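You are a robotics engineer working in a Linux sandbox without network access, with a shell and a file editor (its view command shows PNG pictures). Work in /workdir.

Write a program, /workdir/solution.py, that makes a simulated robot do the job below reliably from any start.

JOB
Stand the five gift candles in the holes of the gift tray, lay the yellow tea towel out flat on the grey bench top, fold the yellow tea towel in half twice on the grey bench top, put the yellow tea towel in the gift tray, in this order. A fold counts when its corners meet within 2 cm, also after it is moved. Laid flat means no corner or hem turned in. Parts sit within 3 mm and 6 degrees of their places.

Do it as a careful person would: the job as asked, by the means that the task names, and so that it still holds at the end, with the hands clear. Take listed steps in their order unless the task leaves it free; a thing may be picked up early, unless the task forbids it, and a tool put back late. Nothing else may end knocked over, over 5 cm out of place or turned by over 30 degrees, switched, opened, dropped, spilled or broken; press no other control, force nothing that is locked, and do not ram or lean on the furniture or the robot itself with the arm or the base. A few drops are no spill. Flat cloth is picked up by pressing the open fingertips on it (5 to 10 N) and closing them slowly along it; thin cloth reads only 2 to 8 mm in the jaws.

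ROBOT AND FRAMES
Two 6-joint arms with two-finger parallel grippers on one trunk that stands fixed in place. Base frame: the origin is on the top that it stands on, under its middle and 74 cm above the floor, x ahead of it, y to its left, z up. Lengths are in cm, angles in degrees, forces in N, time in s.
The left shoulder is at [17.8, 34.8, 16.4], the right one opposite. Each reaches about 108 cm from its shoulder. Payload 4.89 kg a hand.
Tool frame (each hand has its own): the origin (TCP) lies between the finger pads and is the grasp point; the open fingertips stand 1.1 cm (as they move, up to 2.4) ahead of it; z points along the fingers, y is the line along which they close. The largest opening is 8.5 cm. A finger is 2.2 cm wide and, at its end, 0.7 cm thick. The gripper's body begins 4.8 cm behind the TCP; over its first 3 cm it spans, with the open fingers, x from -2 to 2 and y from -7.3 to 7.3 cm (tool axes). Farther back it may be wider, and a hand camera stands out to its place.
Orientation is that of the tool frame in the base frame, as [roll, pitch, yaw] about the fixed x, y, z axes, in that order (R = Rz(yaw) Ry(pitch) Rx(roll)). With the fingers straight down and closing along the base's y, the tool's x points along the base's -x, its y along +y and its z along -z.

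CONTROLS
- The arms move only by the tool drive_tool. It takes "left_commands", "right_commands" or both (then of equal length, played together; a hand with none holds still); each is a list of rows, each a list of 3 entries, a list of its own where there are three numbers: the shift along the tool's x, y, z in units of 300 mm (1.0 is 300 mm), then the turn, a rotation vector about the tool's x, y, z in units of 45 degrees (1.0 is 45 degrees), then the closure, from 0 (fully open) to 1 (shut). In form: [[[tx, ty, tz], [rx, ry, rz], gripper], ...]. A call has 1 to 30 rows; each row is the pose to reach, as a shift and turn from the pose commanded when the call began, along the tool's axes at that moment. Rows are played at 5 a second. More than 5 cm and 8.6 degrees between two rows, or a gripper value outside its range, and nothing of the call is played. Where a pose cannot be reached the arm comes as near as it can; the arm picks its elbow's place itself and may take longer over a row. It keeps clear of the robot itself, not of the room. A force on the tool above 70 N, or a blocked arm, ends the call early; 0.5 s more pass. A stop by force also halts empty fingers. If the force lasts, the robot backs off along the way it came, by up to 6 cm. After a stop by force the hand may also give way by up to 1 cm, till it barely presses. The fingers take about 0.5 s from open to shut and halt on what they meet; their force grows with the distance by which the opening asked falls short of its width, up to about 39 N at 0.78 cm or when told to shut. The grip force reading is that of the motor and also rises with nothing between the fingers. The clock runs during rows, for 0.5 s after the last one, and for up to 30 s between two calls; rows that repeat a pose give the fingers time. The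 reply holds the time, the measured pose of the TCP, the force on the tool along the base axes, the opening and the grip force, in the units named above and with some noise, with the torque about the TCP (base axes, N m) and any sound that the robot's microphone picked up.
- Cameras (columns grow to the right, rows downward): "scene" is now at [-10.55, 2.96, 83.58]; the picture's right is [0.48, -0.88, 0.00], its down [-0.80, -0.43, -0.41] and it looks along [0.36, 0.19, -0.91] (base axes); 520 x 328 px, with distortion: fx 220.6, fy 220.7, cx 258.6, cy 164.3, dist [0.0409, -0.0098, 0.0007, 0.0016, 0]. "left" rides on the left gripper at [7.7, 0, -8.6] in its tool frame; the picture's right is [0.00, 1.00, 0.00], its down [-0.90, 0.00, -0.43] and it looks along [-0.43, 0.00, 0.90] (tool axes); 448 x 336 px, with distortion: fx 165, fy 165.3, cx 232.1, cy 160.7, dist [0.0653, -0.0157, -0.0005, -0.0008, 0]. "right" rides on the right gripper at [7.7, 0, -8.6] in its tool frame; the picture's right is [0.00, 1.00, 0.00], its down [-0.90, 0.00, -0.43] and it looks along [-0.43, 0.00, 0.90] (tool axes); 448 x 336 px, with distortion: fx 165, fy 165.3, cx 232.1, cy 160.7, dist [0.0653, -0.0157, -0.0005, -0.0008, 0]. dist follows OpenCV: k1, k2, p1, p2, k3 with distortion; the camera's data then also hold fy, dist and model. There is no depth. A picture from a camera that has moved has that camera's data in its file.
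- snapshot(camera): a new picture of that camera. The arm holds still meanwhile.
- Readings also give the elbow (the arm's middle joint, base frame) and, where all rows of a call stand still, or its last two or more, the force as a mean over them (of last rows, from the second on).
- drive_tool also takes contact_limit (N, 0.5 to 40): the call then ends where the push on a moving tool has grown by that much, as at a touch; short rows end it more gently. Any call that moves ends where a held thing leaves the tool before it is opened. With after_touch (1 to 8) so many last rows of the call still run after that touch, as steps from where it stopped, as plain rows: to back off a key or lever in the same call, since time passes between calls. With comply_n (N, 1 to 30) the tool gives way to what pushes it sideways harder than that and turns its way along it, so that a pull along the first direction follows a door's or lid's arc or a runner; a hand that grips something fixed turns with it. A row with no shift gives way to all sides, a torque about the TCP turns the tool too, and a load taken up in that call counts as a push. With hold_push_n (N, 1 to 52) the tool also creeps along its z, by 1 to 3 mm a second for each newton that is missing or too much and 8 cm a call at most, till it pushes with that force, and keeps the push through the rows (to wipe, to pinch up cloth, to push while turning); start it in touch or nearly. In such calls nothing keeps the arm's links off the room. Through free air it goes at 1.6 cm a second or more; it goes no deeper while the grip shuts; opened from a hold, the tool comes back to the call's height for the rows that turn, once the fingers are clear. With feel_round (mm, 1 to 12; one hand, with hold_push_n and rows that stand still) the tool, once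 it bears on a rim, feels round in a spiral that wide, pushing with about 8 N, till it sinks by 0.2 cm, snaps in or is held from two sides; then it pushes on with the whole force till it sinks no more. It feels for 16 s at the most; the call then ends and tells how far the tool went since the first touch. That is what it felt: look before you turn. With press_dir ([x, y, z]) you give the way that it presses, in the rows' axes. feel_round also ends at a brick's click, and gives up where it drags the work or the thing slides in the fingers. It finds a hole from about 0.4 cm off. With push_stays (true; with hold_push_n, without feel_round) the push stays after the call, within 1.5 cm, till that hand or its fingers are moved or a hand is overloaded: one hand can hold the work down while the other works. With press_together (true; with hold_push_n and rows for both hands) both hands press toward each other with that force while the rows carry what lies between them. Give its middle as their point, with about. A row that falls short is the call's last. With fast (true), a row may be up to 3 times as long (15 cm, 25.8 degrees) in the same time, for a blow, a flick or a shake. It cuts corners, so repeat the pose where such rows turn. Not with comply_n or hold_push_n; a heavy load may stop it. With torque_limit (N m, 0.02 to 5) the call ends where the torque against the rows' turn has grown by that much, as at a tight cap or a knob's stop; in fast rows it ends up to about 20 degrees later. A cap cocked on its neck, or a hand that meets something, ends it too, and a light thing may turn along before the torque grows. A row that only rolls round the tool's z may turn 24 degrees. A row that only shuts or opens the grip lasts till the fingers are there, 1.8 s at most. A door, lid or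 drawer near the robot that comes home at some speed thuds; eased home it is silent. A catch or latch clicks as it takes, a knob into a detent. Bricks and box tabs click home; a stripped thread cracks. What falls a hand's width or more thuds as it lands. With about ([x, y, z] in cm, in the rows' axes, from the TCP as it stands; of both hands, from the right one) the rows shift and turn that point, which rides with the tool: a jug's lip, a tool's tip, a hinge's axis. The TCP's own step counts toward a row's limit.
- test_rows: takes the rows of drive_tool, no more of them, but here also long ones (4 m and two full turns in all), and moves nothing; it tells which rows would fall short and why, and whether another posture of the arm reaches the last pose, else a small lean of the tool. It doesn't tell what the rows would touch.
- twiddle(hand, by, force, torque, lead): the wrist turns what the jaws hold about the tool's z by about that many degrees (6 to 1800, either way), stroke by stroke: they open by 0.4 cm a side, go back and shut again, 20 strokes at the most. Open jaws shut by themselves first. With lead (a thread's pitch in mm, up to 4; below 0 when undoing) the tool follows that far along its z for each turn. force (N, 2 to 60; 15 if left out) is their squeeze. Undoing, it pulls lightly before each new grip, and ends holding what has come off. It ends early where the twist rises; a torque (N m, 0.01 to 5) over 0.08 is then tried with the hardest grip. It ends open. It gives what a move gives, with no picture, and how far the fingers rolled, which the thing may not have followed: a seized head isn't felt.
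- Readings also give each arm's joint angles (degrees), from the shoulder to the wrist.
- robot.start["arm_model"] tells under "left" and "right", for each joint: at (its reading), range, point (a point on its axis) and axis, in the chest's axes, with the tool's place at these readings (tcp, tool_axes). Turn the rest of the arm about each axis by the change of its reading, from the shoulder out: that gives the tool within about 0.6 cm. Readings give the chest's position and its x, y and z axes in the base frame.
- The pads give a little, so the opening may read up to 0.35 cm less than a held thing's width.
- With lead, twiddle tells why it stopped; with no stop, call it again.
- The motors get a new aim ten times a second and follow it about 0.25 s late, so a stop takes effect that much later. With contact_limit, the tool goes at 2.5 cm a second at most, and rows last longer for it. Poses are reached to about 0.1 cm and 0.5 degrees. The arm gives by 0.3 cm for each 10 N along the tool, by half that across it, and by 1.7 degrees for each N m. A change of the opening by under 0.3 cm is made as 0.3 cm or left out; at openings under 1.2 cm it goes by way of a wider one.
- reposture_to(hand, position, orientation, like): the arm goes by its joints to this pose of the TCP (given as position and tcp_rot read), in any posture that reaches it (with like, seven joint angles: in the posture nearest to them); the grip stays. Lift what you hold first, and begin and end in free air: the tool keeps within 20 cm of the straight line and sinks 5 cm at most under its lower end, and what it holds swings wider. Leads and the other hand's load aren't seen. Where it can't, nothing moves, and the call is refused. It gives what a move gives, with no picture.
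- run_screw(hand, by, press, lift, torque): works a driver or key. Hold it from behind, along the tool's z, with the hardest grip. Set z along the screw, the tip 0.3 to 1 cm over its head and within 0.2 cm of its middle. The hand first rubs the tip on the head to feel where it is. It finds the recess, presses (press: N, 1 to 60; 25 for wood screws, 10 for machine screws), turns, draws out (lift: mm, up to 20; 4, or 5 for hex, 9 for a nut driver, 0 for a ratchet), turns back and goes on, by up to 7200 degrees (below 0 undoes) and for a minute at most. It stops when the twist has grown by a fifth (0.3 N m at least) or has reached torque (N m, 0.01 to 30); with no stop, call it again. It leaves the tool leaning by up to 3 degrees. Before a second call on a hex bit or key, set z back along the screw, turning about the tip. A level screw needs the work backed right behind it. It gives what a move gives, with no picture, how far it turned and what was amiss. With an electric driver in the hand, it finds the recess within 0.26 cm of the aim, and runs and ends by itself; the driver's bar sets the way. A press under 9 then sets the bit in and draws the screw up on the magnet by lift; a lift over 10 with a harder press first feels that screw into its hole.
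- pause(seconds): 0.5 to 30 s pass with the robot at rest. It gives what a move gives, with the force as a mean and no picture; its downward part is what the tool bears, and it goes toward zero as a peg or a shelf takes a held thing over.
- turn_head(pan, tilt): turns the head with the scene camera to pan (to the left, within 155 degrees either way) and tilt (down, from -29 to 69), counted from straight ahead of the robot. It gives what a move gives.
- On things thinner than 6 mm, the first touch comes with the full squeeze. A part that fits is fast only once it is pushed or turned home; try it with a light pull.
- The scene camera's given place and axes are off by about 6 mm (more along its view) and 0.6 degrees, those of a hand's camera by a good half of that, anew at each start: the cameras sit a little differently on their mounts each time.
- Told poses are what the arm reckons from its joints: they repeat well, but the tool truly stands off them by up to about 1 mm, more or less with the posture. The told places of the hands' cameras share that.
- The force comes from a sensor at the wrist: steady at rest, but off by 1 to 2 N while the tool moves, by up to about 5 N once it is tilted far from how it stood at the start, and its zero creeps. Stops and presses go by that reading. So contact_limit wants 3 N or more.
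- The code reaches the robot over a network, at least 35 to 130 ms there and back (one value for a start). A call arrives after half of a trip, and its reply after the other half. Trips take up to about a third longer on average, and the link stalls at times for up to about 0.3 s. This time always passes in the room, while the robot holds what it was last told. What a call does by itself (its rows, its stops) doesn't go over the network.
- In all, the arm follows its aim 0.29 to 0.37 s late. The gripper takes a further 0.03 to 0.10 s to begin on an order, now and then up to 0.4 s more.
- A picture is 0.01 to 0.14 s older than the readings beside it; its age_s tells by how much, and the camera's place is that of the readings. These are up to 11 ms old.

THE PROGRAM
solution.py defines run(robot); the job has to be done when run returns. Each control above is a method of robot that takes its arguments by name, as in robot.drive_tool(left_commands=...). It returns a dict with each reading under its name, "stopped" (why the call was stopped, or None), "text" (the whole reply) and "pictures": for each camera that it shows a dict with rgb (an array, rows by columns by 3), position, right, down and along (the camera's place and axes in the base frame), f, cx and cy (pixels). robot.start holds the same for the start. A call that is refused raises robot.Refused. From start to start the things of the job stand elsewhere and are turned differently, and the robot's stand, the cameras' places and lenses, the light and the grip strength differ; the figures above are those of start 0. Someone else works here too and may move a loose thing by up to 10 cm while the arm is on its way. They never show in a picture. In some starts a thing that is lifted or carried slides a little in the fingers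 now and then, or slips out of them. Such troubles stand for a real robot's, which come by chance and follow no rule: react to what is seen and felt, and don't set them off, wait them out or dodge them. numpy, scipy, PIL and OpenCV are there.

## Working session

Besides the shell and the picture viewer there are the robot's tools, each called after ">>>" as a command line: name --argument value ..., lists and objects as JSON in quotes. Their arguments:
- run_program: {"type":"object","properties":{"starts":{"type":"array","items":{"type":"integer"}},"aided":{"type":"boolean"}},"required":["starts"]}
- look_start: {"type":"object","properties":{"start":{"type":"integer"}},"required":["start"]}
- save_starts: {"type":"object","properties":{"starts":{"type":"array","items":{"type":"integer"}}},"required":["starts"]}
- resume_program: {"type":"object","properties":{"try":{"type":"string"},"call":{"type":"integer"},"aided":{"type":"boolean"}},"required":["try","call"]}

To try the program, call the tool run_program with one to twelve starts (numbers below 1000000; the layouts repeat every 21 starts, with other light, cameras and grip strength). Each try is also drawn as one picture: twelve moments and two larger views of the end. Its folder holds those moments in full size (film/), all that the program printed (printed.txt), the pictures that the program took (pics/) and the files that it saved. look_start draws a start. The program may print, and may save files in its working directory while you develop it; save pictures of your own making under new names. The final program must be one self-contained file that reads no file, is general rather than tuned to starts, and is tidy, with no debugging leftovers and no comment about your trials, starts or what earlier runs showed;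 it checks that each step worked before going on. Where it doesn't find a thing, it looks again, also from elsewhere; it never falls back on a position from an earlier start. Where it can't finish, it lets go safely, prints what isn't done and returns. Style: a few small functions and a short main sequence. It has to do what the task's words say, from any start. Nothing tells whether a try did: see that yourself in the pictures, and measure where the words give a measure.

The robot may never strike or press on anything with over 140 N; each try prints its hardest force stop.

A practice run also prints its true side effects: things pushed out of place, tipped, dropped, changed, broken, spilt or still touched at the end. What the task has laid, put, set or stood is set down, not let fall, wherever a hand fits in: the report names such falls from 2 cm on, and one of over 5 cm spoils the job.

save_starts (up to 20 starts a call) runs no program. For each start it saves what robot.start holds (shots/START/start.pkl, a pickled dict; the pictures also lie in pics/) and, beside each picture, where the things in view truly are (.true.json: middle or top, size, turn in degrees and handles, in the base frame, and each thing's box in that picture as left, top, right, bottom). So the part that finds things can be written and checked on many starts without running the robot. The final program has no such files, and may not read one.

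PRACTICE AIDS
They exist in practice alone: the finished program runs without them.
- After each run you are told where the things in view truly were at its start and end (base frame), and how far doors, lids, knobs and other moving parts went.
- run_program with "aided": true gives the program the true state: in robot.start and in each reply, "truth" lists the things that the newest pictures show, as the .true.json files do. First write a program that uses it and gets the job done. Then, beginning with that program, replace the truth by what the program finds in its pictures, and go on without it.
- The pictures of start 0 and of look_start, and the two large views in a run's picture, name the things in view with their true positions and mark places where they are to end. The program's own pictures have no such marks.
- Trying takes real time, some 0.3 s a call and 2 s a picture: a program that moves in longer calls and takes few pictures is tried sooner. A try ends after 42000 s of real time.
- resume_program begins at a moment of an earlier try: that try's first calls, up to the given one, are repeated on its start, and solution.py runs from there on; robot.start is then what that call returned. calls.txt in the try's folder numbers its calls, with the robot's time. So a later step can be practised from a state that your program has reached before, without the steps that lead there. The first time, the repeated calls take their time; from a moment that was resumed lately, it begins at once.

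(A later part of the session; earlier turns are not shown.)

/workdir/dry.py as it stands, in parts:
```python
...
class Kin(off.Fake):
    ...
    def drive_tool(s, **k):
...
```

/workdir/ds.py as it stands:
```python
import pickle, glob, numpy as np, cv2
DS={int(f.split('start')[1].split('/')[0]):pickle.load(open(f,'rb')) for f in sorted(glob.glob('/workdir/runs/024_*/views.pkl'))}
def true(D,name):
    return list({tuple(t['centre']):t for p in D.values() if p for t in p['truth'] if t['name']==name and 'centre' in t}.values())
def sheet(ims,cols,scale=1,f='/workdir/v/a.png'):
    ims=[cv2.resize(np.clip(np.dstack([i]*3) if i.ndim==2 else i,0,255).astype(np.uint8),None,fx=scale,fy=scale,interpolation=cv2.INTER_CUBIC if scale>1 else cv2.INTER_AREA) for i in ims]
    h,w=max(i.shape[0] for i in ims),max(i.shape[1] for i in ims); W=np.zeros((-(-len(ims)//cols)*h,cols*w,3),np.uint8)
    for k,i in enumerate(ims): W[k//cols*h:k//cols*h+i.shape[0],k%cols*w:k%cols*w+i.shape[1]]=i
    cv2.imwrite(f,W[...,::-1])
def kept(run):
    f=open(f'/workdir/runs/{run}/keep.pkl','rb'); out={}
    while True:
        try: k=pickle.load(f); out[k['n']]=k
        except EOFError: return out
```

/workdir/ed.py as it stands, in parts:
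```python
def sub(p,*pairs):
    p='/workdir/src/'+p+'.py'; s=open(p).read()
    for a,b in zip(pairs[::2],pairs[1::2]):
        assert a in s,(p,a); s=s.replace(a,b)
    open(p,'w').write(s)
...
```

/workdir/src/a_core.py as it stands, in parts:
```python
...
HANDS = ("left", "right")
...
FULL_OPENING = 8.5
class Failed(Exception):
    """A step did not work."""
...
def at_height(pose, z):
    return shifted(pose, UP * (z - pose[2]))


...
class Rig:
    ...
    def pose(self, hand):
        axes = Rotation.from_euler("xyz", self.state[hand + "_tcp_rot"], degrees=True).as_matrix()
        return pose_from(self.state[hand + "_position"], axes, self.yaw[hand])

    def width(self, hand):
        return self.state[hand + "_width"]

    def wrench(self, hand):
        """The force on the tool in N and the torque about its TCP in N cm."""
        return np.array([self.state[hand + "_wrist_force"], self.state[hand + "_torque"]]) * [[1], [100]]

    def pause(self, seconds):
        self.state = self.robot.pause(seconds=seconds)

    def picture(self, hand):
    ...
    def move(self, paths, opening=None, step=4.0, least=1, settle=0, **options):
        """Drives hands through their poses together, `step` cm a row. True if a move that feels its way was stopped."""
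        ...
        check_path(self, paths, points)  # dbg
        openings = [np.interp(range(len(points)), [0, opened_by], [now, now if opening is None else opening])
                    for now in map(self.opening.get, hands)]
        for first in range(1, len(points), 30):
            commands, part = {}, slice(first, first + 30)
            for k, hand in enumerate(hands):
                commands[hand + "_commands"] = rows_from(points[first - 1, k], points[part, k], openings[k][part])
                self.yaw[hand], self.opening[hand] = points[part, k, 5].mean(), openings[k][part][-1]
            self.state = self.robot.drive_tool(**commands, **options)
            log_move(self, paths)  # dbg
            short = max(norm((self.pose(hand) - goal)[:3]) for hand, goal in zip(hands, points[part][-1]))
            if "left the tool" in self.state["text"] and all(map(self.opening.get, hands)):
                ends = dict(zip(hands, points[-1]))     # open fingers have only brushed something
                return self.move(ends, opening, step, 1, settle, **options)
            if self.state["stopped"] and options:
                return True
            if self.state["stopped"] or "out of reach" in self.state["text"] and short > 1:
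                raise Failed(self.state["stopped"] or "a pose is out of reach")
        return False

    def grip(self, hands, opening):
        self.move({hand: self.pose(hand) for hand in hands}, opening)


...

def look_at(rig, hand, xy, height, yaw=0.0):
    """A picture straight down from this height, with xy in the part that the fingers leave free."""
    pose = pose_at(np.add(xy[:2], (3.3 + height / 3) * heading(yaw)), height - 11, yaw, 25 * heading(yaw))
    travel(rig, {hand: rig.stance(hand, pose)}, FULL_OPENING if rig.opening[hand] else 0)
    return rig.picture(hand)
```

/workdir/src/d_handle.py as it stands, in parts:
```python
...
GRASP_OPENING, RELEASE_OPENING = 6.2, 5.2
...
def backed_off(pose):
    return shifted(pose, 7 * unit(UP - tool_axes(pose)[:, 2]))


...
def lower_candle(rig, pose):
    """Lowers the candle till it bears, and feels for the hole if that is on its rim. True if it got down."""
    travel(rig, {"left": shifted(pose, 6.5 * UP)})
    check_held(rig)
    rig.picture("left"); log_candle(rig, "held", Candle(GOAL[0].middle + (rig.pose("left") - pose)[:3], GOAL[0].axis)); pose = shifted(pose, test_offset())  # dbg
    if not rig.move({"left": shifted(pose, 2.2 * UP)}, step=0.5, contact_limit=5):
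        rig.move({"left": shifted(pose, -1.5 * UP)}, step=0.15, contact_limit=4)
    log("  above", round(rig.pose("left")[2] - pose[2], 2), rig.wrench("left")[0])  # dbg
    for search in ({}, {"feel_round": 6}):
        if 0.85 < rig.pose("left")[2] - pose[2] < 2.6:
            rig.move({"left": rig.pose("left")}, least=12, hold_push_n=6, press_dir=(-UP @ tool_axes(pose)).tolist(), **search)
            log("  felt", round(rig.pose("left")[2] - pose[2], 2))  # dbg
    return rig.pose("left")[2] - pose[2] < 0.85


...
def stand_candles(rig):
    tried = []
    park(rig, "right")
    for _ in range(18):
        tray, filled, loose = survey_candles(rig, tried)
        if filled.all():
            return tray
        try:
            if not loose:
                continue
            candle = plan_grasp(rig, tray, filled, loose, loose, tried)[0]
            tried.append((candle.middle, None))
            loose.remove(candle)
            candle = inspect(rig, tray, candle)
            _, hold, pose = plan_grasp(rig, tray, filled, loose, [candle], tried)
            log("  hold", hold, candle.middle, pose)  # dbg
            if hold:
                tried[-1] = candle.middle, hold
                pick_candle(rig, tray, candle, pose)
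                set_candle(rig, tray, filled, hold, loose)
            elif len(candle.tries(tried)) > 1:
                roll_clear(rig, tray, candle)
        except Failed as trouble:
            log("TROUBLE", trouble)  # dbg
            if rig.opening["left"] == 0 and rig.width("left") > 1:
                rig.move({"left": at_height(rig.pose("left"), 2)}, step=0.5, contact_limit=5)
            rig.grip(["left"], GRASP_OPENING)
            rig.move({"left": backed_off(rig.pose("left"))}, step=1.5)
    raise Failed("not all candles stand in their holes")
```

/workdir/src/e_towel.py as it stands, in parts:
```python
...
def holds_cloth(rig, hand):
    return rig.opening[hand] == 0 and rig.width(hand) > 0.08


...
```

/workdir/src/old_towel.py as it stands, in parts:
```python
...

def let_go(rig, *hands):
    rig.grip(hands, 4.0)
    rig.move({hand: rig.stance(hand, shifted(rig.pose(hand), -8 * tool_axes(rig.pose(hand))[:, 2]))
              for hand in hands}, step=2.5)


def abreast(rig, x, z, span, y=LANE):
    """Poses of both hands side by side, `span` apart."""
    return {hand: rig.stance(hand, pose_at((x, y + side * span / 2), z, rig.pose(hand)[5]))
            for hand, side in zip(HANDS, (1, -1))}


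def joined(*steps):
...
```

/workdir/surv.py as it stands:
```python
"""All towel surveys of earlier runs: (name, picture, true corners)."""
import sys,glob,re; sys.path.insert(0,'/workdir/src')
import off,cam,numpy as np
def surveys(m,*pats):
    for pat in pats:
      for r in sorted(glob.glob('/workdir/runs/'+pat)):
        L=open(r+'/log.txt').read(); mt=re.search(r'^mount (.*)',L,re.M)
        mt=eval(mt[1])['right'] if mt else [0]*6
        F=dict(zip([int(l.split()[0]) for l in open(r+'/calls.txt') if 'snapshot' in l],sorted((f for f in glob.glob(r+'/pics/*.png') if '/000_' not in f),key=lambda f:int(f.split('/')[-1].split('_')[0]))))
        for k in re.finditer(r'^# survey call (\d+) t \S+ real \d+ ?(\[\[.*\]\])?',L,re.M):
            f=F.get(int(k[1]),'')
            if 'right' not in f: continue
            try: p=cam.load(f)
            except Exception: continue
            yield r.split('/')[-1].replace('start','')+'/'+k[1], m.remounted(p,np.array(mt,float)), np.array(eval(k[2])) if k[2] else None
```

```bash
cd /workdir && head -c 29000 src/e_towel.py
```

```text
# ---------------------------------------------------------------- seeing the towel

TOWEL_LENGTH, TOWEL_WIDTH = 49.3, 34.3
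LANE = -15.7        # y of the middle of the strip of bench between the tray and the right arm
NEAR_LIMIT = 5.2    # x of the towel's near hem when it just clears the robot
OVERHANG = 2.5      # how far an edge stands out over the bench's front to be taken by its faces
HEAP_AREA = 800     # a towel that covers less than this has no sides to go by


def local_mean(values, where, reach):
    total, weight = (cv2.GaussianBlur(np.float32(layer), (0, 0), reach * TopView.SCALE) for layer in (values * where, where))
    return (total + 1e-4 * total.sum() / (weight.sum() + 1e-9)) / (weight + 1e-4)


def cloth_in(view, allowed):
    """The largest patch of yellow and of the white stripes beside it."""
    red, green, blue = np.moveaxis(view.balanced(), -1, 0)
    glaring = (view.rgb[..., :2].min(-1) > 240) & (blue < 0.8 * green)
    yellow = glaring | (blue < 0.72 * green - 0.01) & (green > 0.55 * red) & (green < 1.1 * red)
    yellow = ndimage.binary_opening(allowed & yellow, disc(1))
    away = ndimage.distance_transform_edt(~yellow) / view.SCALE
    ground = allowed & (away > 2.7) & (green > 0.35) & (abs(red - blue) < 0.3 * green)
    beside = allowed & (away < np.where(view.xy[..., 0] < BENCH_FRONT, 2.7, 0.5))
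    bright = red > 0.55 * local_mean(red, ground, 1.5) + 0.45 * local_mean(red, yellow, 1.5)
    cloth = cv2.morphologyEx(np.uint8(yellow | beside & bright), cv2.MORPH_CLOSE, disc(view.SCALE))
    labels, count = ndimage.label(cloth)
    sizes = ndimage.sum(yellow, labels, range(1, count + 1))
    if count == 0 or sizes.max() < 5 * view.SCALE ** 2:
        raise Failed("the towel is not in view")
    return ndimage.binary_fill_holes(labels == 1 + sizes.argmax())


class Towel:
    """The towel's outline in one picture, or the part of it that lies around a place."""

    def __init__(self, picture, tray, around=None):
        self.view = view = TopView(picture, 0.2)
        allowed = ~view.covered_by(tray.box(half=TRAY_HALF + 0.9))
        allowed &= (view.xy[..., 0] < BENCH_FRONT + 12) & (view.xy[..., 1] > LANE - 27)
        if around is not None:
            allowed &= norm(view.xy - around, axis=-1) < 9
        self.mask = cloth_in(view, allowed)
        self.area, self.middle = self.mask.sum() / view.SCALE ** 2, view.xy[self.mask].mean(0)
        cells = cv2.findContours(np.uint8(self.mask), cv2.RETR_EXTERNAL, cv2.CHAIN_APPROX_NONE)[0][0][:, 0]
        self.outline = view.xy[cells[:, 1], cells[:, 0]]
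        self.yellowness = np.log(view.balanced()) @ [0, 1, -1]
        slope = np.tensordot([1, 1j], np.gradient(self.yellowness), 1)
        self.grain = -slope ** 2 * (ndimage.distance_transform_edt(self.mask) > view.SCALE)
        stripes = np.angle(self.grain.sum(), deg=True) / 2
        self.lengthwise, self.skew = abs(stripes) < 45, wrap(stripes, 90)
        self.nearly_flat = self.lengthwise and self.area > 0.75 * TOWEL_LENGTH * TOWEL_WIDTH
        self.far, self.near = (np.array([self.corner(self.skew + a), self.corner(self.skew - a)]) for a in (45, 135))

    def tip(self, toward):
        """The point of the outline that lies farthest toward a bearing."""
        return self.outline[np.argmax(self.outline @ heading(toward))]

    def corner(self, toward):
        """The square corner that points toward a bearing."""
        near = self.outline[norm(self.outline - self.tip(toward), axis=1) < 3.5]
        return sum(np.quantile(near @ heading(a), 0.85) * heading(a) for a in (toward - 45, toward + 45))

    def misfit(self, length, width):
        """How far the outline is from a whole rectangle of this length along x and this width."""
        sides = [*(norm(self.far - self.near, axis=1) - length),
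                 *(norm(np.diff([self.far, self.near], axis=1), axis=2)[:, 0] - width)]
        blunt = [norm(self.outline - corner, axis=1).min() for corner in (*self.far, *self.near)]
        log("misfit", np.array(sides), np.array(blunt), round((self.area - length * width) / (length + width), 2))  # dbg
        return np.abs([*sides, *blunt, (self.area - length * width) / (length + width)]).max()

    def covers(self, xy):
        return sample(self.mask, self.view.cells(xy)[None, None]).item() > 0.5

    def edge_from(self, tip, sense):
        """Points of the outline 1 cm apart, going round from a tip; sense 1 is clockwise."""
        points = np.roll(self.outline[::-sense], -norm(self.outline[::-sense] - tip, axis=1).argmin(), axis=0)[::3]
        way = np.r_[0, np.cumsum(norm(np.diff(points, axis=0), axis=1))]
        return np.transpose([np.interp(range(40), way, values) for values in points.T])

    def stripes_at(self, xy):
        """The bearing of the stripes around a place, and how nearly parallel they are there."""
        grain = self.grain[norm(self.view.xy - xy, axis=-1) < 8]
        return np.angle(grain.sum(), deg=True) / 2, abs(grain.sum()) / (abs(grain).sum() + 1e-9)

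    def hems_from(self, tip):
        """The two edges that leave a tip, each with its worth as a hem to hang the towel from.

        At one of the towel's own corners they run straight along and across the stripes, with a white stripe
        just inside the first. Hung from a whole short hem the towel falls open; hung from a long one, a short one does.
        """
        stripes, parallel = self.stripes_at(tip)
        edges = np.array([self.edge_from(tip, sense) for sense in (1, -1)])
        legs = bearing((edges[:, [5, 10]] - edges[:, [1, 4]]).T) + (0, 90)
        errors = np.r_[wrap(legs - legs[0, 0] + wrap(legs[0, 0] - stripes, 90)).ravel(), 80 * (1 - parallel)]
        first_along = abs(wrap(legs[0, 0] - stripes, 180)) < 45
        long, short = edges if first_along else edges[::-1]
        bands = long[2:9] + np.multiply.outer([[1.4], [3.4]], unit(short[6] - short[1]))
        white, yellow = sample(self.yellowness, self.view.cells(bands)).mean(1)
        likely = (1 if white < 0.6 * yellow else 0.5) / (1 + np.mean(errors ** 2) / 50)
        return [(2 * likely, up_to_bend(long)[:25]), (likely * (3 if len(up_to_bend(short)) > 28 else 1), up_to_bend(short))]

    def hems(self):
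        """Edges to hang the towel from, with their worth. A side that is turned in opens when it hangs from the other."""
        if self.nearly_flat:
            return [(1, self.edge_from(corner, sense)[:25]) for corner, sense in zip(self.far, (-1, 1))]
        tips = np.unique([self.tip(toward) for toward in range(0, 360, 15)], axis=0)
        return [hem for tip in tips for hem in self.hems_from(tip)]


def up_to_bend(edge):
    bends = abs(wrap(bearing((edge[8:] - edge[5:-3]).T) - bearing((edge[5:-3] - edge[:-8]).T)))
    return edge[:6 + np.argmax(np.r_[bends[:29], 90] > 50)]


def survey_towel(rig, tray):
    """The towel as seen from above; a tray that has strayed is first put back."""
    for _ in range(2):
        park(rig, "left")
        picture = look_at(rig, "right", (32, LANE), 54)
        seen = find_tray(picture)
        if seen.is_at(tray):
            break
        slide_tray(rig, tray)
    towel = Towel(picture, seen)
    show_towel(rig, towel, "survey", *towel.far, *towel.near)  # dbg
    return towel


# ---------------------------------------------------------------- sliding the towel

def skimming(pose, opening, gap):
    """The pose raised or lowered so that its lowest fingertip is `gap` above the bench."""
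    return at_height(pose, gap + abs(tool_axes(pose)[2]) @ [1.1, opening / 2 + 0.7, finger_reach(opening)])


def press_on(rig, poses):
    """Sets the fingertips down on what lies under them."""
    rig.move({hand: skimming(pose, rig.opening[hand], 1.6) for hand, pose in poses.items()}, step=2)
    rig.move({hand: rig.pose(hand) for hand in poses}, least=9, hold_push_n=7)


def slide(rig, places, pivot, *steps):
    """Moves the cloth under the fingertips; a step is (where the pivot goes, how far the cloth is turned by then)."""
    stops = np.array([[*pivot, 0]] + [[*xy, turn] for xy, turn in steps])
    stops = np.concatenate([np.linspace(a, b, 2 + int(abs(b - a)[2] / 15)) for a, b in zip(stops, stops[1:])])
    paths = {}
    for hand, place in places.items():
        arm = place - pivot
        paths[hand] = np.array([pose_at(xy + norm(arm) * heading(bearing(arm) + turn), 2, turn - stops[-1, 2] / 2)
                                for *xy, turn in stops])
        paths[hand][:, 3] = max(rig.stance(hand, pose, [0])[3] for pose in paths[hand])
    rig.move({hand: rig.stance(hand, at_height(path[0], 11)) for hand, path in paths.items()}, 5.5)
    press_on(rig, {hand: path[0] for hand, path in paths.items()})
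    rig.move({hand: path[1:] + rig.pose(hand) - path[0] for hand, path in paths.items()}, step=0.6, hold_push_n=8)
    rig.move({hand: [shifted(rig.pose(hand), UP), rig.stance(hand, shifted(rig.pose(hand), 6 * UP))] for hand in paths}, 6.5, least=4)


def clear_tray(rig, tray):
    """Slides the towel away if it lies against the tray or over it."""
    for _ in range(3):
        towel = survey_towel(rig, tray)
        nearest = towel.outline[tray.distance(towel.outline).argmin()]
        if tray.distance(nearest) > 1.6:
            return
        cloth = towel.view.xy[ndimage.binary_erosion(towel.mask, disc(8)) & (tray.distance(towel.view.xy) > 6)]
        place = min(cloth, key=lambda xy: norm(xy - nearest), default=towel.middle)
        slide(rig, {"right": place}, place, (place + 9 * unit((42, LANE - 15) - place), 0))


def pull_in(rig, tray):
    """Slides the towel toward the robot until it no longer hangs over the bench's front."""
    for _ in range(3):
        towel = survey_towel(rig, tray)
        hem, room = towel.near.mean(0), towel.tip(180)[0] - NEAR_LIMIT
        if towel.tip(0)[0] < BENCH_FRONT + 0.3 or room < 0.6:
            return towel
        if towel.area > HEAP_AREA and towel.lengthwise and towel.covers(hem + (7, 0)):
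            place, shift = hem + (7, 0), (-room, LANE - TOWEL_WIDTH / 2 - towel.near[1, 1])
        else:
            place, shift = towel.middle, (-min(room, 7), LANE - towel.middle[1])
        slide(rig, {"right": place}, place, (place + shift, 0))
    return survey_towel(rig, tray)


def push_out(rig, tray):
    """Slides the towel until its far edge stands out over the bench's front."""
    for _ in range(4):
        towel = survey_towel(rig, tray)
        left, right = towel.far
        if abs(towel.far[:, 0] - BENCH_FRONT - OVERHANG + 0.3).max() < 0.9 and abs(left[1] + 1.5) < 4.5:
            return towel
        goal = (BENCH_FRONT + OVERHANG + 0.1, np.clip(left[1], -2, 1.5))
        places = {"left": np.minimum(left - (8, 3), (BENCH_FRONT, -1.5)), "right": right - (8, -3)}
        slide(rig, places, left, (goal, 90 - bearing(left - right)))
    raise Failed("the towel does not slide to the bench's edge")


def turn_folded(rig, towel):
    """Gives the once folded towel a quarter turn."""
    slide(rig, {"left": towel.middle + (-8, 11), "right": towel.middle + (8, -11)}, towel.middle,
          ((38, -19), -20), ((38, -19), -50), ((BENCH_FRONT - TOWEL_WIDTH / 2, -13), -90 - towel.skew))


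# ---------------------------------------------------------------- holding the towel

def hem_pose(rig, hand, xy, z, pitch, ahead=0.0, opening=0.0):
    """The pose with the wrist tipped toward `ahead` by about `pitch`, and the lower fingertip at xy and z."""
    for more in (0, 8, -8, 16, -16, 24, -24, 32, -32, 40):
        pose = pose_at(xy, z, ahead - 90 * SIDE[hand], (pitch + more) * heading(ahead))
        _, across, along = tool_axes(pose).T
        pose = shifted(pose, -SIDE[hand] * opening / 2 * across - finger_reach(opening) * along)
        if rig.margin(hand, pose) > 0.3:
            return pose
    raise Failed(f"the {hand} hand can't hold the towel at {np.round(xy)}")


def fingertips(rig):
    return np.array([rig.pose(hand)[:3] + finger_reach(0) * tool_axes(rig.pose(hand))[:, 2] for hand in HANDS])


def span_of(rig):
    return norm(np.subtract(*fingertips(rig)))


def holds_cloth(rig, hand):
    return rig.opening[hand] == 0 and rig.width(hand) > 0.08


def carry(rig, paths, step, **options):
    rig.move(paths, step=step, **options)
    if not all(holds_cloth(rig, hand) for hand in paths):
        raise Failed("the towel is not in the fingers")
    if step < 1.6 and len(paths) > 1: rig.picture("right"); log_towel(rig, "carry")  # dbg


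def carry_edge(rig, origin, steps, ahead=0.0, span=None, step=1.5, **options):
    """Moves both hands side by side, facing `ahead`; a step is (way ahead from the origin, height, pitch)."""
    aside = (span or span_of(rig)) / 2 * heading(ahead + 90)
    carry(rig, {hand: [hem_pose(rig, hand, origin + way * heading(ahead) + SIDE[hand] * aside, z, pitch, ahead)
                       for way, z, pitch in steps] for hand in HANDS}, step, **options)


def slip_out(rig, ahead, *shifts):
    """Lifts the upper fingers and draws the lower ones away; a shift is (way ahead, way up)."""
    tips = dict(zip(HANDS, fingertips(rig)))
    pitch = {hand: rig.pose(hand)[3:5] @ heading(ahead) for hand in HANDS}
    for way, up in ((0, 0), *shifts):
        rig.move({hand: hem_pose(rig, hand, tip[:2] + way * heading(ahead), tip[2] + up, pitch[hand], ahead, 3)
                  for hand, tip in tips.items()}, 3, step=1.2, least=4)
        rig.picture("right"); log_towel(rig, "slip_out")  # dbg


def grip_corners(rig, ys):
    """Comes from outside the bench and closes on the overhang at these two y. Lets go unless both hands hold it."""
    def poses(*places, opening=7):
        return {hand: [hem_pose(rig, hand, (BENCH_FRONT + out, y), z, 50, 0, opening) for out, z in places]
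                for hand, y in zip(HANDS, ys)}

    way_in = (2, 9), (5.5, 2), (5.5, -3.5), (1.4, -3.5), (1.3, -0.3), (0.9, 0.3)
    rig.move(poses(*way_in[:3]), 7, settle=2)
    rig.move(poses(*way_in[3:]), step=0.8)
    rig.move(poses((0.5, 0.3), opening=0), 0, least=12, settle=1)
    log("widths", [rig.width(hand) for hand in HANDS])  # dbg
    if all(holds_cloth(rig, hand) for hand in HANDS):
        return True
    rig.move(poses(*way_in[::-1]), 7, step=1.2)
    return False


def take_far_edge(rig, tray, inset=2.6):
    """Takes the far corners by their faces; gives how deep they are in the jaws."""
    for _ in range(3):
        towel = push_out(rig, tray)
        if grip_corners(rig, towel.far[:, 1] + (-inset, inset)):
            return towel.far[:, 0].mean() - BENCH_FRONT - 0.25
    raise Failed("the fingers don't get hold of the towel's corners")


# ---------------------------------------------------------------- spreading the towel

def pinches(rig, hand, tray, towel, edge, yaw):
    """The poses and strokes along an edge that leave room for one finger on the cloth and one beside it."""
    found = []
    for place, onward in zip(edge[1:11], edge[6:]):
        outward = bearing(onward - place) + 90
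        outward += 180 * towel.covers((place + onward) / 2 + 1.5 * heading(outward))
        inner, outer = place - 3.6 * heading(outward), place + heading(outward)
        if towel.covers(inner) and inner[0] < BENCH_FRONT - 1 and min(map(tray.distance, (inner, outer))) > 1.5:
            turned = yaw + wrap(outward + 90 - yaw, 180)
            for lean in (0, 15, -15, 30, -30, 42, -42):
                pose = pose_at((inner + outer) / 2, 2.5, turned, lean * heading(turned))
                if min(rig.margin(hand, pose), rig.margin(hand, at_height(pose, 11))) > 0.3:
                    found.append((pose, inner - outer))
                    break
    return found


def making_way(rig, left, right):
    """The left hand's pose, tipped outward if the right hand works between it and the robot."""
    if left[0] - right[0] < left[1] - right[1]:
        return left
    return max((pose_at(left, left[2], left[5], 30 * heading(way)) for way in (0, 30, 60, 90)),
               key=lambda pose: min(rig.margin("left", pose), 1))


def choose_hem(rig, tray, towel):
    """The pinches on the most promising edge, for both hands if they have room, and the hand at its corner."""
    rim = towel.edge_from(towel.tip(-20), -1)[:32]
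    for worth, edge in sorted(towel.hems() + [(0.3, rim)], key=lambda hem: -hem[0] * RANDOM.uniform(0.8, 1.2)):
        for at_corner in sorted(HANDS, key=lambda hand: SIDE[hand] * (edge[-1] - edge[0])[1]):
            ends = dict(zip(HANDS, (edge, edge[::-1])[::SIDE[at_corner]]))
            turn = wrap(bearing(ends["left"][0] - ends["right"][0]) - 90)
            plan = {hand: pinches(rig, hand, tray, towel, ends[hand], turn - SIDE[hand] * 90) for hand in HANDS}
            if not all(plan.values()) or abs(turn) > 120:
                continue
            left, right = (plan[hand][0][0] for hand in HANDS)
            if rig.apart(making_way(rig, left, right), right) > 16:
                log("hem", round(worth, 2), len(edge), at_corner, round(turn)); HEM[:] = worth, edge  # dbg
                return plan, at_corner
    return {"right": pinches(rig, "right", tray, towel, rim, 90)}, "right"


def pinch_edge(rig, hand, places):
    """Holds the cloth down with one finger and scoops its edge up with the other."""
    for pose, stroke in places[:5:2]:
        rig.move({hand: at_height(pose, 11)}, norm(stroke))
        press_on(rig, {hand: pose})
        rig.move({hand: shifted(rig.pose(hand), stroke / 2)}, 0, least=14, settle=2, hold_push_n=7)
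        log("pinch", hand, rig.pose(hand), "->", rig.width(hand))  # dbg
        rig.move({hand: shifted(rig.pose(hand), 0.6 * UP)})
        if holds_cloth(rig, hand):
            return
    raise Failed(f"the {hand} hand can't get hold of the towel's edge")


def stretch(rig):
    """Lifts the towel clear of the bench and draws it taut between the hands; gives their distance."""
    carry_edge(rig, (40, LANE), [(0, 51, 0)], span=span_of(rig) - 1, step=2.5)
    carry_edge(rig, (40, LANE), [(0, 51, 0)], span=58, step=0.5, contact_limit=3.5)
    log("span", round(span_of(rig), 1))  # dbg
    return span_of(rig) - 1


def drag_on(rig, span, side=0):
    """Lowers the towel in front of the bench and draws it on over the edge, which strokes it open."""
    steps = (62, 51, 0), (62, 20, 0), (48, 14, 0), (32, 8, 0), (25, 7, 0), (21, 1.5, 0)
    span = span if span < TOWEL_WIDTH else 24
    carry_edge(rig, (0, LANE + side * max(30 - span, 0) / 3), steps, span=span, step=2.5)
    slip_out(rig, 0, (-2.5, 0), (1, 2), (1, 8))


def set_down(rig):
    """Lays whatever cloth the hands still hold on the bench and lets go of it."""
    holding = [hand for hand in HANDS if holds_cloth(rig, hand)]
    places = {hand: (LANE + 9 * SIDE[hand] * (len(holding) - 1)) for hand in holding}
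    for hand in set(HANDS) - set(holding):
        rig.grip([hand], FULL_OPENING)
        park(rig, hand)
    if holding:
        rig.move({hand: [rig.stance(hand, pose_at((x, y), z, -90 * SIDE[hand])) for x, z in ((48, 45), (27, 3.5))]
                  for hand, y in places.items()}, step=2.5)
        rig.grip(holding, 6)
        park(rig, *holding)


def smooth_corners(rig, towel):
    """Strokes outward over the far corners, which opens one that is turned up."""
    paths = {hand: [skimming(pose_at(corner - back * heading(45 * SIDE[hand]), 0, -45 * SIDE[hand]), 0, gap)
                    for back, gap in ((7, 8), (7, 0.9), (3, 0.55), (0.5, 0.45), (0.5, 0.1), (0.5, 8))]
             for hand, corner in zip(HANDS, towel.far)}
    rig.move({hand: path[0] for hand, path in paths.items()}, 0)
    rig.move(paths, step=0.8)


def spread_once(rig, tray, towel):
    """Hangs the towel from its best edge and lays it down again."""
    lacking = TOWEL_WIDTH - norm(np.subtract(*towel.far))
    log("spread", round(towel.area), "lengthwise" if towel.lengthwise else "crosswise", round(lacking, 1))  # dbg
    if towel.nearly_flat and -1.5 < lacking < RANDOM.uniform(1, 3):
        take_far_edge(rig, tray, 1.8 + max(lacking, 0))
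        carry_edge(rig, (BENCH_FRONT, fingertips(rig)[:, 1].mean()), [(1.5, 6, 40), (7, 38, 0)], step=2.5)
        return drag_on(rig, span_of(rig))
    plan, at_corner = choose_hem(rig, tray, towel)
    show_towel(rig, towel, "pinch", *[places[0][0][:2] for places in plan.values() if places])  # dbg
    park(rig, "right")
    if "left" not in plan:
        pinch_edge(rig, "right", plan["right"])
        return set_down(rig)
    pinch_edge(rig, "left", plan["left"])
    rig.move({"left": making_way(rig, rig.pose("left"), plan["right"][0][0])})
    pinch_edge(rig, "right", plan["right"])
    drag_on(rig, stretch(rig), SIDE[at_corner])


def spread_towel(rig, tray):
    for _ in range(14):
        try:
            towel = pull_in(rig, tray)
            if towel.lengthwise and towel.area > 1500 and tray.distance(towel.far[0]) > 1.5:
                smooth_corners(rig, towel)
                towel = survey_towel(rig, tray)
            if towel.misfit(TOWEL_LENGTH, TOWEL_WIDTH) < 1:
                return
            spread_once(rig, tray, towel)
        except Failed as trouble:
            log("TROUBLE", trouble)  # dbg
            set_down(rig)
    raise Failed("the towel does not lie flat")


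# ---------------------------------------------------------------- folding the towel

def lower_hem(rig, tray, near):
    """The middle of the hem that lies under the held one, and the bearing square to it."""
    left, right = (Towel(rig.picture(hand), tray, near + (0, SIDE[hand] * span_of(rig) / 2)).corner(45 * SIDE[hand])
                   for hand in HANDS)
    log("under", left, right)  # dbg
    return (left + right) / 2, bearing(left - right) - 90


def fold(rig, tray, length, width):
    """Takes up the far edge, draws the other on over the bench's front, and lays the first back on it."""
    held = take_far_edge(rig, tray)
    free = length - held
    log("held", round(held, 2))  # dbg
    hem = np.array([BENCH_FRONT, fingertips(rig)[:, 1].mean()])
    carry_edge(rig, hem, [(1.5, 6, 40), (4.5, free - 12, 0), (5.5, free + 1, 0), (5.5, free - 6, 0)], step=2)
    for way in np.arange(0, 9, 2.5) + 2 * np.sqrt(free):
        carry_edge(rig, (BENCH_FRONT, hem[1]), [(-way, free - 4, 0)], step=1.2)
        hem, ahead = lower_hem(rig, tray, np.array([BENCH_FRONT - 5, hem[1]]))
        if hem[0] < BENCH_FRONT - 2:
            break
    low = free - length / 2 - 3
    # On this slope the upper half hangs straight down, so it doesn't pull the crease away from the middle.
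    slope = [(1.8 - held - z, z, pitch) for z, pitch in ((low, 10), (10, 15), (4, 45))]
    carry_edge(rig, hem, [(-length / 2 - 2, low + 1, 10), *slope[:2]], ahead, step=1.2)
    hem, ahead = lower_hem(rig, tray, hem)
    carry_edge(rig, hem, [slope[2], (0.3 - held, 1.4, 50)], ahead, step=0.8)
    slip_out(rig, ahead, (4, 0), (4, 7))
    towel = survey_towel(rig, tray)
    log_fold(rig)  # dbg
    if towel.misfit(length / 2, width) > 2.2:
        raise Failed("the towel's corners don't meet")
    return towel


def put_in_tray(rig, tray):
    """Carries the folded towel by its open edge and lays it on the tray's floor, clear of the candles."""
    length = TOWEL_WIDTH / 2 - take_far_edge(rig, tray)
    ahead = wrap(tray.yaw + 45, 180) - 45
    landing = tray.points([*FLOOR_MIDDLE, 0])[:2] - 10 * heading(ahead)
    carry_edge(rig, fingertips(rig).mean(0)[:2], [(0, 6, 40), (-8, length + 8, 30)], step=2)
    carry_edge(rig, (42, 3), [(0, length + 8, 30)], ahead / 2)
    steps = (2, length + 8), (1, length + 2.5), (0, length + 2), (2, length + 0.5), (8, length - 3.5), (length - 2, 6.5), (length, 1.6)
    carry_edge(rig, landing, [(way, z, 30) for way, z in steps], ahead)
    slip_out(rig, ahead, (2, 1), (2.5, 9))
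    park(rig, *HANDS)
    dump("tray_survey", TopView(look_at(rig, "left", tray.middle, 40), 1).rgb[360:40:-1, 640:290:-1]); log_fold(rig)  # dbg


def pack_towel(rig, tray):
    for _ in range(3):
        spread_towel(rig, tray)
        log("STAGE flat", rig.robot.n)  # dbg
        try:
            turn_folded(rig, fold(rig, tray, TOWEL_LENGTH, TOWEL_WIDTH))
            fold(rig, tray, TOWEL_WIDTH, TOWEL_LENGTH / 2)
            return put_in_tray(rig, tray)
        except Failed as trouble:
            print("Starting over with the towel:", trouble)
            log("TROUBLE", trouble)  # dbg
            set_down(rig)
    raise Failed("the folded towel is not in the tray")
```

```bash
cd /workdir && cat ed.py lt.sh lf.sh lc.sh lq.sh sv.py mkr.py src/x6.py; ls runs | tail -20; grep -h "STAGE flat" -B3 runs/043*/log.txt runs/037*/log.txt | head -40; nproc; df -h /workdir | tail -1
```

```text
def sub(p,*pairs):
    p='/workdir/src/'+p+'.py'; s=open(p).read()
    for a,b in zip(pairs[::2],pairs[1::2]):
        assert a in s,(p,a); s=s.replace(a,b)
    open(p,'w').write(s)
def between(p,a,b,new):
    p='/workdir/src/'+p+'.py'; s=open(p).read(); i=s.index(a); j=s.index(b,i) if b else len(s); open(p,'w').write(s[:i]+new+s[j:])
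#!/bin/bash
./lq.sh "$@" | grep -v "area\|^# pinch\|^# carry\|contrast\|^mount\|^# survey\|^# slip_out" | sed 's/  */ /g; s/\[ /[/g; s/ \]/]/g; s/pinch \(.\)[a-z]* \[[^]]*\] ->/p\1/; s/; the commanded.*//; s/hand out of reach,approached as far as the arm can//; s/misfit \(\[[^]]*\]\).*/m\1/' | awk '/^(==|spread|STAGE|FAIL)/{printf "\n"} {printf "%s ", $0} END{print ""}'
#!/bin/bash
for r in "$@"; do echo "== $r"; awk '/STAGE flat/{p=1} p||!f{print}' f=$(grep -c "STAGE flat" runs/$r/log.txt) runs/$r/log.txt | grep "^#\|under\|^held\|STAGE fold\|widths\|!!\|TROUBLE\|FAIL" | sed 's/ t [0-9.]* real [0-9]*//; s/, /,/g; s/ call//; s/\],\[/ | /g; s/\[\[//; s/\]\].* / ^/; s/^# //; s/stopped in row//' ; done
#!/bin/bash
./lq.sh "$@" | grep -v "scores\|still there 0.[4-9]" | sed 's/  */ /g; s/\[ /[/g; s/ \]/]/g; s/ s0.00//; s/\(hold ([^)]*)\) \(\[[^]]*\]\).*/\1 \2/; s/inspect \([0-9]*\) \[[^]]*\]/i\1/; s/the left tool went since the first touch://' | awk '/^(#|==)/{printf "\n"} {printf "%s", $0} END{print ""}'
#!/bin/bash
for r in "$@"; do echo "== $r"; grep -v '^   \. \|^   ! ' runs/$r/log.txt | sed 's/ real [0-9]*//; s/, /,/g' | cut -c1-190; done
import sys,glob
from mont import mont
f=[x for r in sys.argv[3:] for x in sorted(glob.glob(f'runs/{r}' if r.endswith('png') else f'runs/{r}/d0*.png'))]
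mont(f,'v/a.png',int(sys.argv[1]),float(sys.argv[2]),[x.split('start')[1][:-4] for x in f])
"""Builds a resume experiment: mkr.py stage run..."""
import sys,json,glob,os
M={}
for r in sys.argv[2:]:
    f=json.load(open(sorted(glob.glob(f'runs/{r}/pics/*left.json'))[0]))
    M[round(f['cx'],1),round(f['cy'],1)]=eval([l for l in open(f'runs/{r}/log.txt') if l.startswith('mount')][0][6:])
open('src/x7.py','w').write(f'''def run(robot):
    rig = make_rig(robot); p = rig.picture('left')
    rig.mount = {{h: np.array(m) for h, m in {M}[round(p['cx'], 1), round(p['cy'], 1)].items()}}; log('mount', {{h: m.tolist() for h, m in rig.mount.items()}})
    try:
        finish(rig, find_tray(look_at(rig, "right", (32, LANE), 54)), {sys.argv[1]})
    except Failed as e:
        log('FAILED', e); rig.picture('right'); log_towel(rig, 'end')
''')
os.system('./mk.sh a_core dbg b_vision c_tray d_candle d_handle d_room e_towel f_main x6 x7')
def finish(rig, tray, stage=0):
    if stage <= 0: spread_towel(rig, tray); log('STAGE flat', rig.robot.n)
    if stage <= 1: fold(rig, tray, TOWEL_LENGTH, TOWEL_WIDTH)
    if stage <= 2: turn_folded(rig, survey_towel(rig, tray))
    if stage <= 3: fold(rig, tray, TOWEL_WIDTH, TOWEL_LENGTH / 2)
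    put_in_tray(rig, tray)
def run(robot):
    rig = make_rig(robot)
    try:
        home = calibrate(rig); log('mount', {h: m.round(3).tolist() for h, m in rig.mount.items()})
        clear_tray(rig, home)
        finish(rig, slide_tray(rig, out_of_lane(home)))
        slide_tray(rig, home)
    except Failed as e:
        log('FAILED', e); rig.picture('right'); log_towel(rig, 'end')
036_start44
036_start46
036_start47
036_start48
036_start50
036_start58
037_start13
037_start31
037_start43
037_start44
037_start46
037_start48
037_start50
037_start7
038_start13
039_start48
040_start31
041_start31
042_start31
043_start31
# survey call 106 t 606.9 real 542 [[6.2, -32.9, 0.1], [6.4, 1.5, 0.5], [55.5, 1.8, 0.3], [55.1, -31.9, 0.1]] 0.99 1.1
  area 1698 [55.2   1.61] [ 54.81 -32.39] [6.59 1.99] [  6.21 -33.01]
misfit [-0.7  -0.69 -0.3   0.7 ] [0.2  0.45 0.39 0.19] 0.08
STAGE flat 106
--
# survey call 153 t 359.0 real 798 [[55.4, -33.0, 0.2], [55.2, 1.0, 0.1], [6.4, 1.5, 0.1], [6.6, -31.7, 1.6]] 1.0 1.6
  area 1757 [55.22  0.99] [ 55.19 -33.01] [6.22 1.61] [  5.78 -33.18]
misfit [-0.3   0.11 -0.3   0.49] [0.44 0.21 0.71 0.72] 0.78
STAGE flat 153
--
# survey call 134 t 316.2 real 694 [[54.9, -33.4, 0.2], [55.1, 0.7, 0.1], [5.8, 1.6, 0.4], [5.8, -32.7, 0.1]] 1.0 1.0
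  area 1738 [55.03  0.77] [ 54.59 -33.23] [5.62 1.43] [  5.57 -32.78]
misfit [ 0.11 -0.28 -0.3  -0.09] [0.43 0.19 0.29 0.57] 0.56
STAGE flat 134
--
# survey call 126 t 297.9 real 702 [[55.6, -32.8, 0.3], [55.4, 1.2, 0.1], [6.4, 1.3, 0.1], [6.3, -33.0, 0.9]] 0.99 0.9
  area 1755 [55.38  1.6 ] [ 55.58 -32.6 ] [6.4 1.4] [  5.6  -33.18]
misfit [-0.32  0.68 -0.1   0.29] [0.55 0.18 0.45 0.27] 0.76
STAGE flat 126
--
# survey call 109 t 263.2 real 622 [[55.4, -33.7, 0.1], [55.7, 0.3, 0.1], [6.6, 1.3, 0.1], [7.0, -32.0, 1.4]] 0.99 1.4
  area 1682 [55.83  0.35] [ 55.18 -33.46] [6.84 1.64] [  5.73 -32.94]
misfit [-0.3   0.14 -0.48  0.29] [0.55 0.19 0.57 0.85] -0.11
STAGE flat 109
--
# survey call 109 t 275.2 real 660 [[55.6, 2.0, 0.1], [55.4, -32.0, 0.1], [6.2, -32.8, 0.1], [6.9, 1.6, 0.1]] 0.98 0.9
  area 1739 [55.76  1.83] [ 55.41 -32.17] [6.77 1.38] [  6.23 -33.03]
misfit [-0.31 -0.11 -0.29  0.12] [0.28 0.63 0.29 0.44] 0.58
STAGE flat 109
--
# survey call 123 t 293.5 real 647 [[55.2, -33.3, 0.2], [55.4, 0.6, 0.1], [6.6, 1.4, 0.1], [6.4, -32.6, 1.6]] 0.98 1.6
  area 1718 [55.42  0.78] [ 55.19 -33.02] [6.81 1.22] [  5.61 -33.39]
misfit [-0.69  0.28 -0.49  0.33] [0.57 0.02 0.29 0.43] 0.32
STAGE flat 123
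--
# survey call 229 t 567.8 real 1221 [[55.5, -32.7, 0.2], [55.2, 1.4, 0.1], [5.9, 1.4, 0.1], [6.8, -32.7, 1.5]] 0.98 1.5
  area 1752 [55.2  1.6] [ 55.4 -32.6] [6.  1.6] [  5.6 -33.2]
misfit [-0.1   0.51 -0.1   0.5 ] [0.44 0.2  0.72 0.45] 0.73
STAGE flat 229
2
/dev/vda        252G  3.9G   78G   5% /
```

```bash
cd /workdir && mkdir -p bak && cp -r src bak/src_0730 && grep -n "let_go" src/[a-f]_*.py; ls runs/038_start13 | head -40; ls runs/038_start13/pics | tail -5; cat tv.py
```

```text
calls.txt
d000_survey.png
d001_survey.png
d002_survey.png
d003_survey.png
d004_survey.png
d005_survey.png
d006_survey.png
d007_survey.png
d008_survey.png
d009_survey.png
d010_survey.png
d011_survey.png
d012_survey.png
d013_survey.png
d014_survey.png
d015_tray_survey.png
film
film.png
log.txt
pics
printed.txt
solution.py
369_right.png
371_right.json
371_right.png
374_left.json
374_left.png
from surv import *
import cv2,pickle
from ds import sheet
m=off.load('a_core','dbg','b_vision','c_tray','d_candle','e_towel'); out=[]; m.log=lambda *a: out.append(a)
np.set_printoptions(precision=1,suppress=True,linewidth=200)
try: TR=pickle.load(open('/tmp/trays.pkl','rb'))
except Exception: TR={}
def towels(*pats,keep=lambda n,c:True):
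    for n,p,c in surveys(m,*pats):
        if c is None or not keep(n,c): continue
        if n not in TR:
            try: t=m.find_tray(p); TR[n]=(t.middle,t.yaw)
            except m.Failed: TR[n]=None
        if TR[n] is None: continue
        try: yield n,m.Towel(p,m.Tray(*TR[n])),c,m.Tray(*TR[n])
        except m.Failed: print('no towel',n)
    pickle.dump(TR,open('/tmp/trays.pkl','wb'))
def draw(n,t,c,marks=()):
    v=t.view; im=v.rgb.copy(); P=lambda p:tuple(np.round(v.cells(np.array(p))).astype(int).tolist())
    cv2.polylines(im,[np.round(v.cells(t.outline)).astype(np.int32)],True,(0,0,255),1)
    for q in c: cv2.circle(im,P(q),3,(0,255,0),1)
    im=np.ascontiguousarray(im[350:55:-1,400:130:-1]); Q=lambda p:(400-P(p)[0],350-P(p)[1])
    for p,s in marks: cv2.drawMarker(im,Q(p),(255,0,0),0,7); cv2.putText(im,s,Q(p),0,0.55,(255,0,255),2)
    cv2.putText(im,n,(2,12),0,0.45,(0,255,255)); return im
```

```bash
cd /workdir && cat > /tmp/p1.py <<'EOF'
from ed import *
sub('a_core','''            self.state = self.robot.drive_tool(**commands, **options)
''','''            try:
                self.state = self.robot.drive_tool(**commands, **options)
            except self.robot.Refused as refusal:
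                raise Failed(str(refusal)) from refusal
''',
'''def look_at(rig''','''def let_go(rig, *hands):
    """Lowers what the hands hold until it bears, opens them and draws them back."""
    for hand in hands:
        with contextlib.suppress(Failed):
            if rig.holds(hand):
                rig.move({hand: at_height(rig.pose(hand), 2)}, step=0.5, contact_limit=5)
        with contextlib.suppress(Failed):
            rig.grip([hand], rig.opening[hand] or min(rig.width(hand) + 2.4, FULL_OPENING))
            rig.move({hand: backed_off(rig.pose(hand))}, step=1.5)


def look_at(rig''',
'''    def wrench(self, hand):
        """The force on the tool in N and the torque about its TCP in N cm."""
        return np.array([self.state[hand + "_wrist_force"], self.state[hand + "_torque"]]) * [[1], [100]]

    def pause(self, seconds):
        self.state = self.robot.pause(seconds=seconds)
''','''    def holds(self, hand):
        return self.opening[hand] == 0 and self.width(hand) > 0.08
''')
sub('d_handle','''            if rig.opening["left"] == 0 and rig.width("left") > 1:
                rig.move({"left": at_height(rig.pose("left"), 2)}, step=0.5, contact_limit=5)
            rig.grip(["left"], GRASP_OPENING)
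            rig.move({"left": backed_off(rig.pose("left"))}, step=1.5)
''','''            let_go(rig, "left")
''', ', rig.wrench("left")[0])', ', rig.state["left_wrist_force"])')
sub('e_towel','''def holds_cloth(rig, hand):
    return rig.opening[hand] == 0 and rig.width(hand) > 0.08


''','', 'all(holds_cloth(rig, hand) for hand in paths)','all(map(rig.holds, paths))',
'all(holds_cloth(rig, hand) for hand in HANDS)','all(map(rig.holds, HANDS))','holds_cloth(rig, hand)','rig.holds(hand)')
EOF
grep -n "rig.pause\|wrench" src/[a-f]_*.py src/dbg.py; python3 /tmp/p1.py 2>&1 || PYTHONPATH=/workdir python3 /tmp/p1.py; grep -n "let_go\|holds" src/[a-f]_*.py; cat off.py surv.py | head -70
```

```text
src/a_core.py:102:    def wrench(self, hand):
src/d_handle.py:125:    log("  above", round(rig.pose("left")[2] - pose[2], 2), rig.wrench("left")[0])  # dbg
src/a_core.py:102:    def holds(self, hand):
src/a_core.py:226:def let_go(rig, *hands):
src/a_core.py:230:            if rig.holds(hand):
src/d_candle.py:24:        """The holds of the earlier tries at this place."""
src/d_handle.py:181:            let_go(rig, "left")
src/e_towel.py:229:    if not all(map(rig.holds, paths)):
src/e_towel.py:262:    if all(map(rig.holds, HANDS)):
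src/e_towel.py:329:        if rig.holds(hand):
src/e_towel.py:352:    holding = [hand for hand in HANDS if rig.holds(hand)]
import pickle, sys, types
def load(*mods):
    m = types.ModuleType('sol'); src = ''.join(open(f'/workdir/src/{x}.py').read() for x in mods)
    exec(compile(src, 'sol', 'exec'), m.__dict__); return m
class Fake:
    def __init__(self, s=0): self.start = pickle.load(open(f'/workdir/shots/{s}/start.pkl', 'rb'))
def things(s):
    import json
    seen = {}
    for c in ('scene', 'left', 'right'):
        for t in json.load(open(f'/workdir/shots/{s}/pics/000_{c}.true.json'))['things']:
            t.pop('box', None); seen[json.dumps(t)] = t
    return list(seen.values())
"""All towel surveys of earlier runs: (name, picture, true corners)."""
import sys,glob,re; sys.path.insert(0,'/workdir/src')
import off,cam,numpy as np
def surveys(m,*pats):
    for pat in pats:
      for r in sorted(glob.glob('/workdir/runs/'+pat)):
        L=open(r+'/log.txt').read(); mt=re.search(r'^mount (.*)',L,re.M)
        mt=eval(mt[1])['right'] if mt else [0]*6
        F=dict(zip([int(l.split()[0]) for l in open(r+'/calls.txt') if 'snapshot' in l],sorted((f for f in glob.glob(r+'/pics/*.png') if '/000_' not in f),key=lambda f:int(f.split('/')[-1].split('_')[0]))))
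        for k in re.finditer(r'^# survey call (\d+) t \S+ real \d+ ?(\[\[.*\]\])?',L,re.M):
            f=F.get(int(k[1]),'')
            if 'right' not in f: continue
            try: p=cam.load(f)
            except Exception: continue
            yield r.split('/')[-1].replace('start','')+'/'+k[1], m.remounted(p,np.array(mt,float)), np.array(eval(k[2])) if k[2] else None
```

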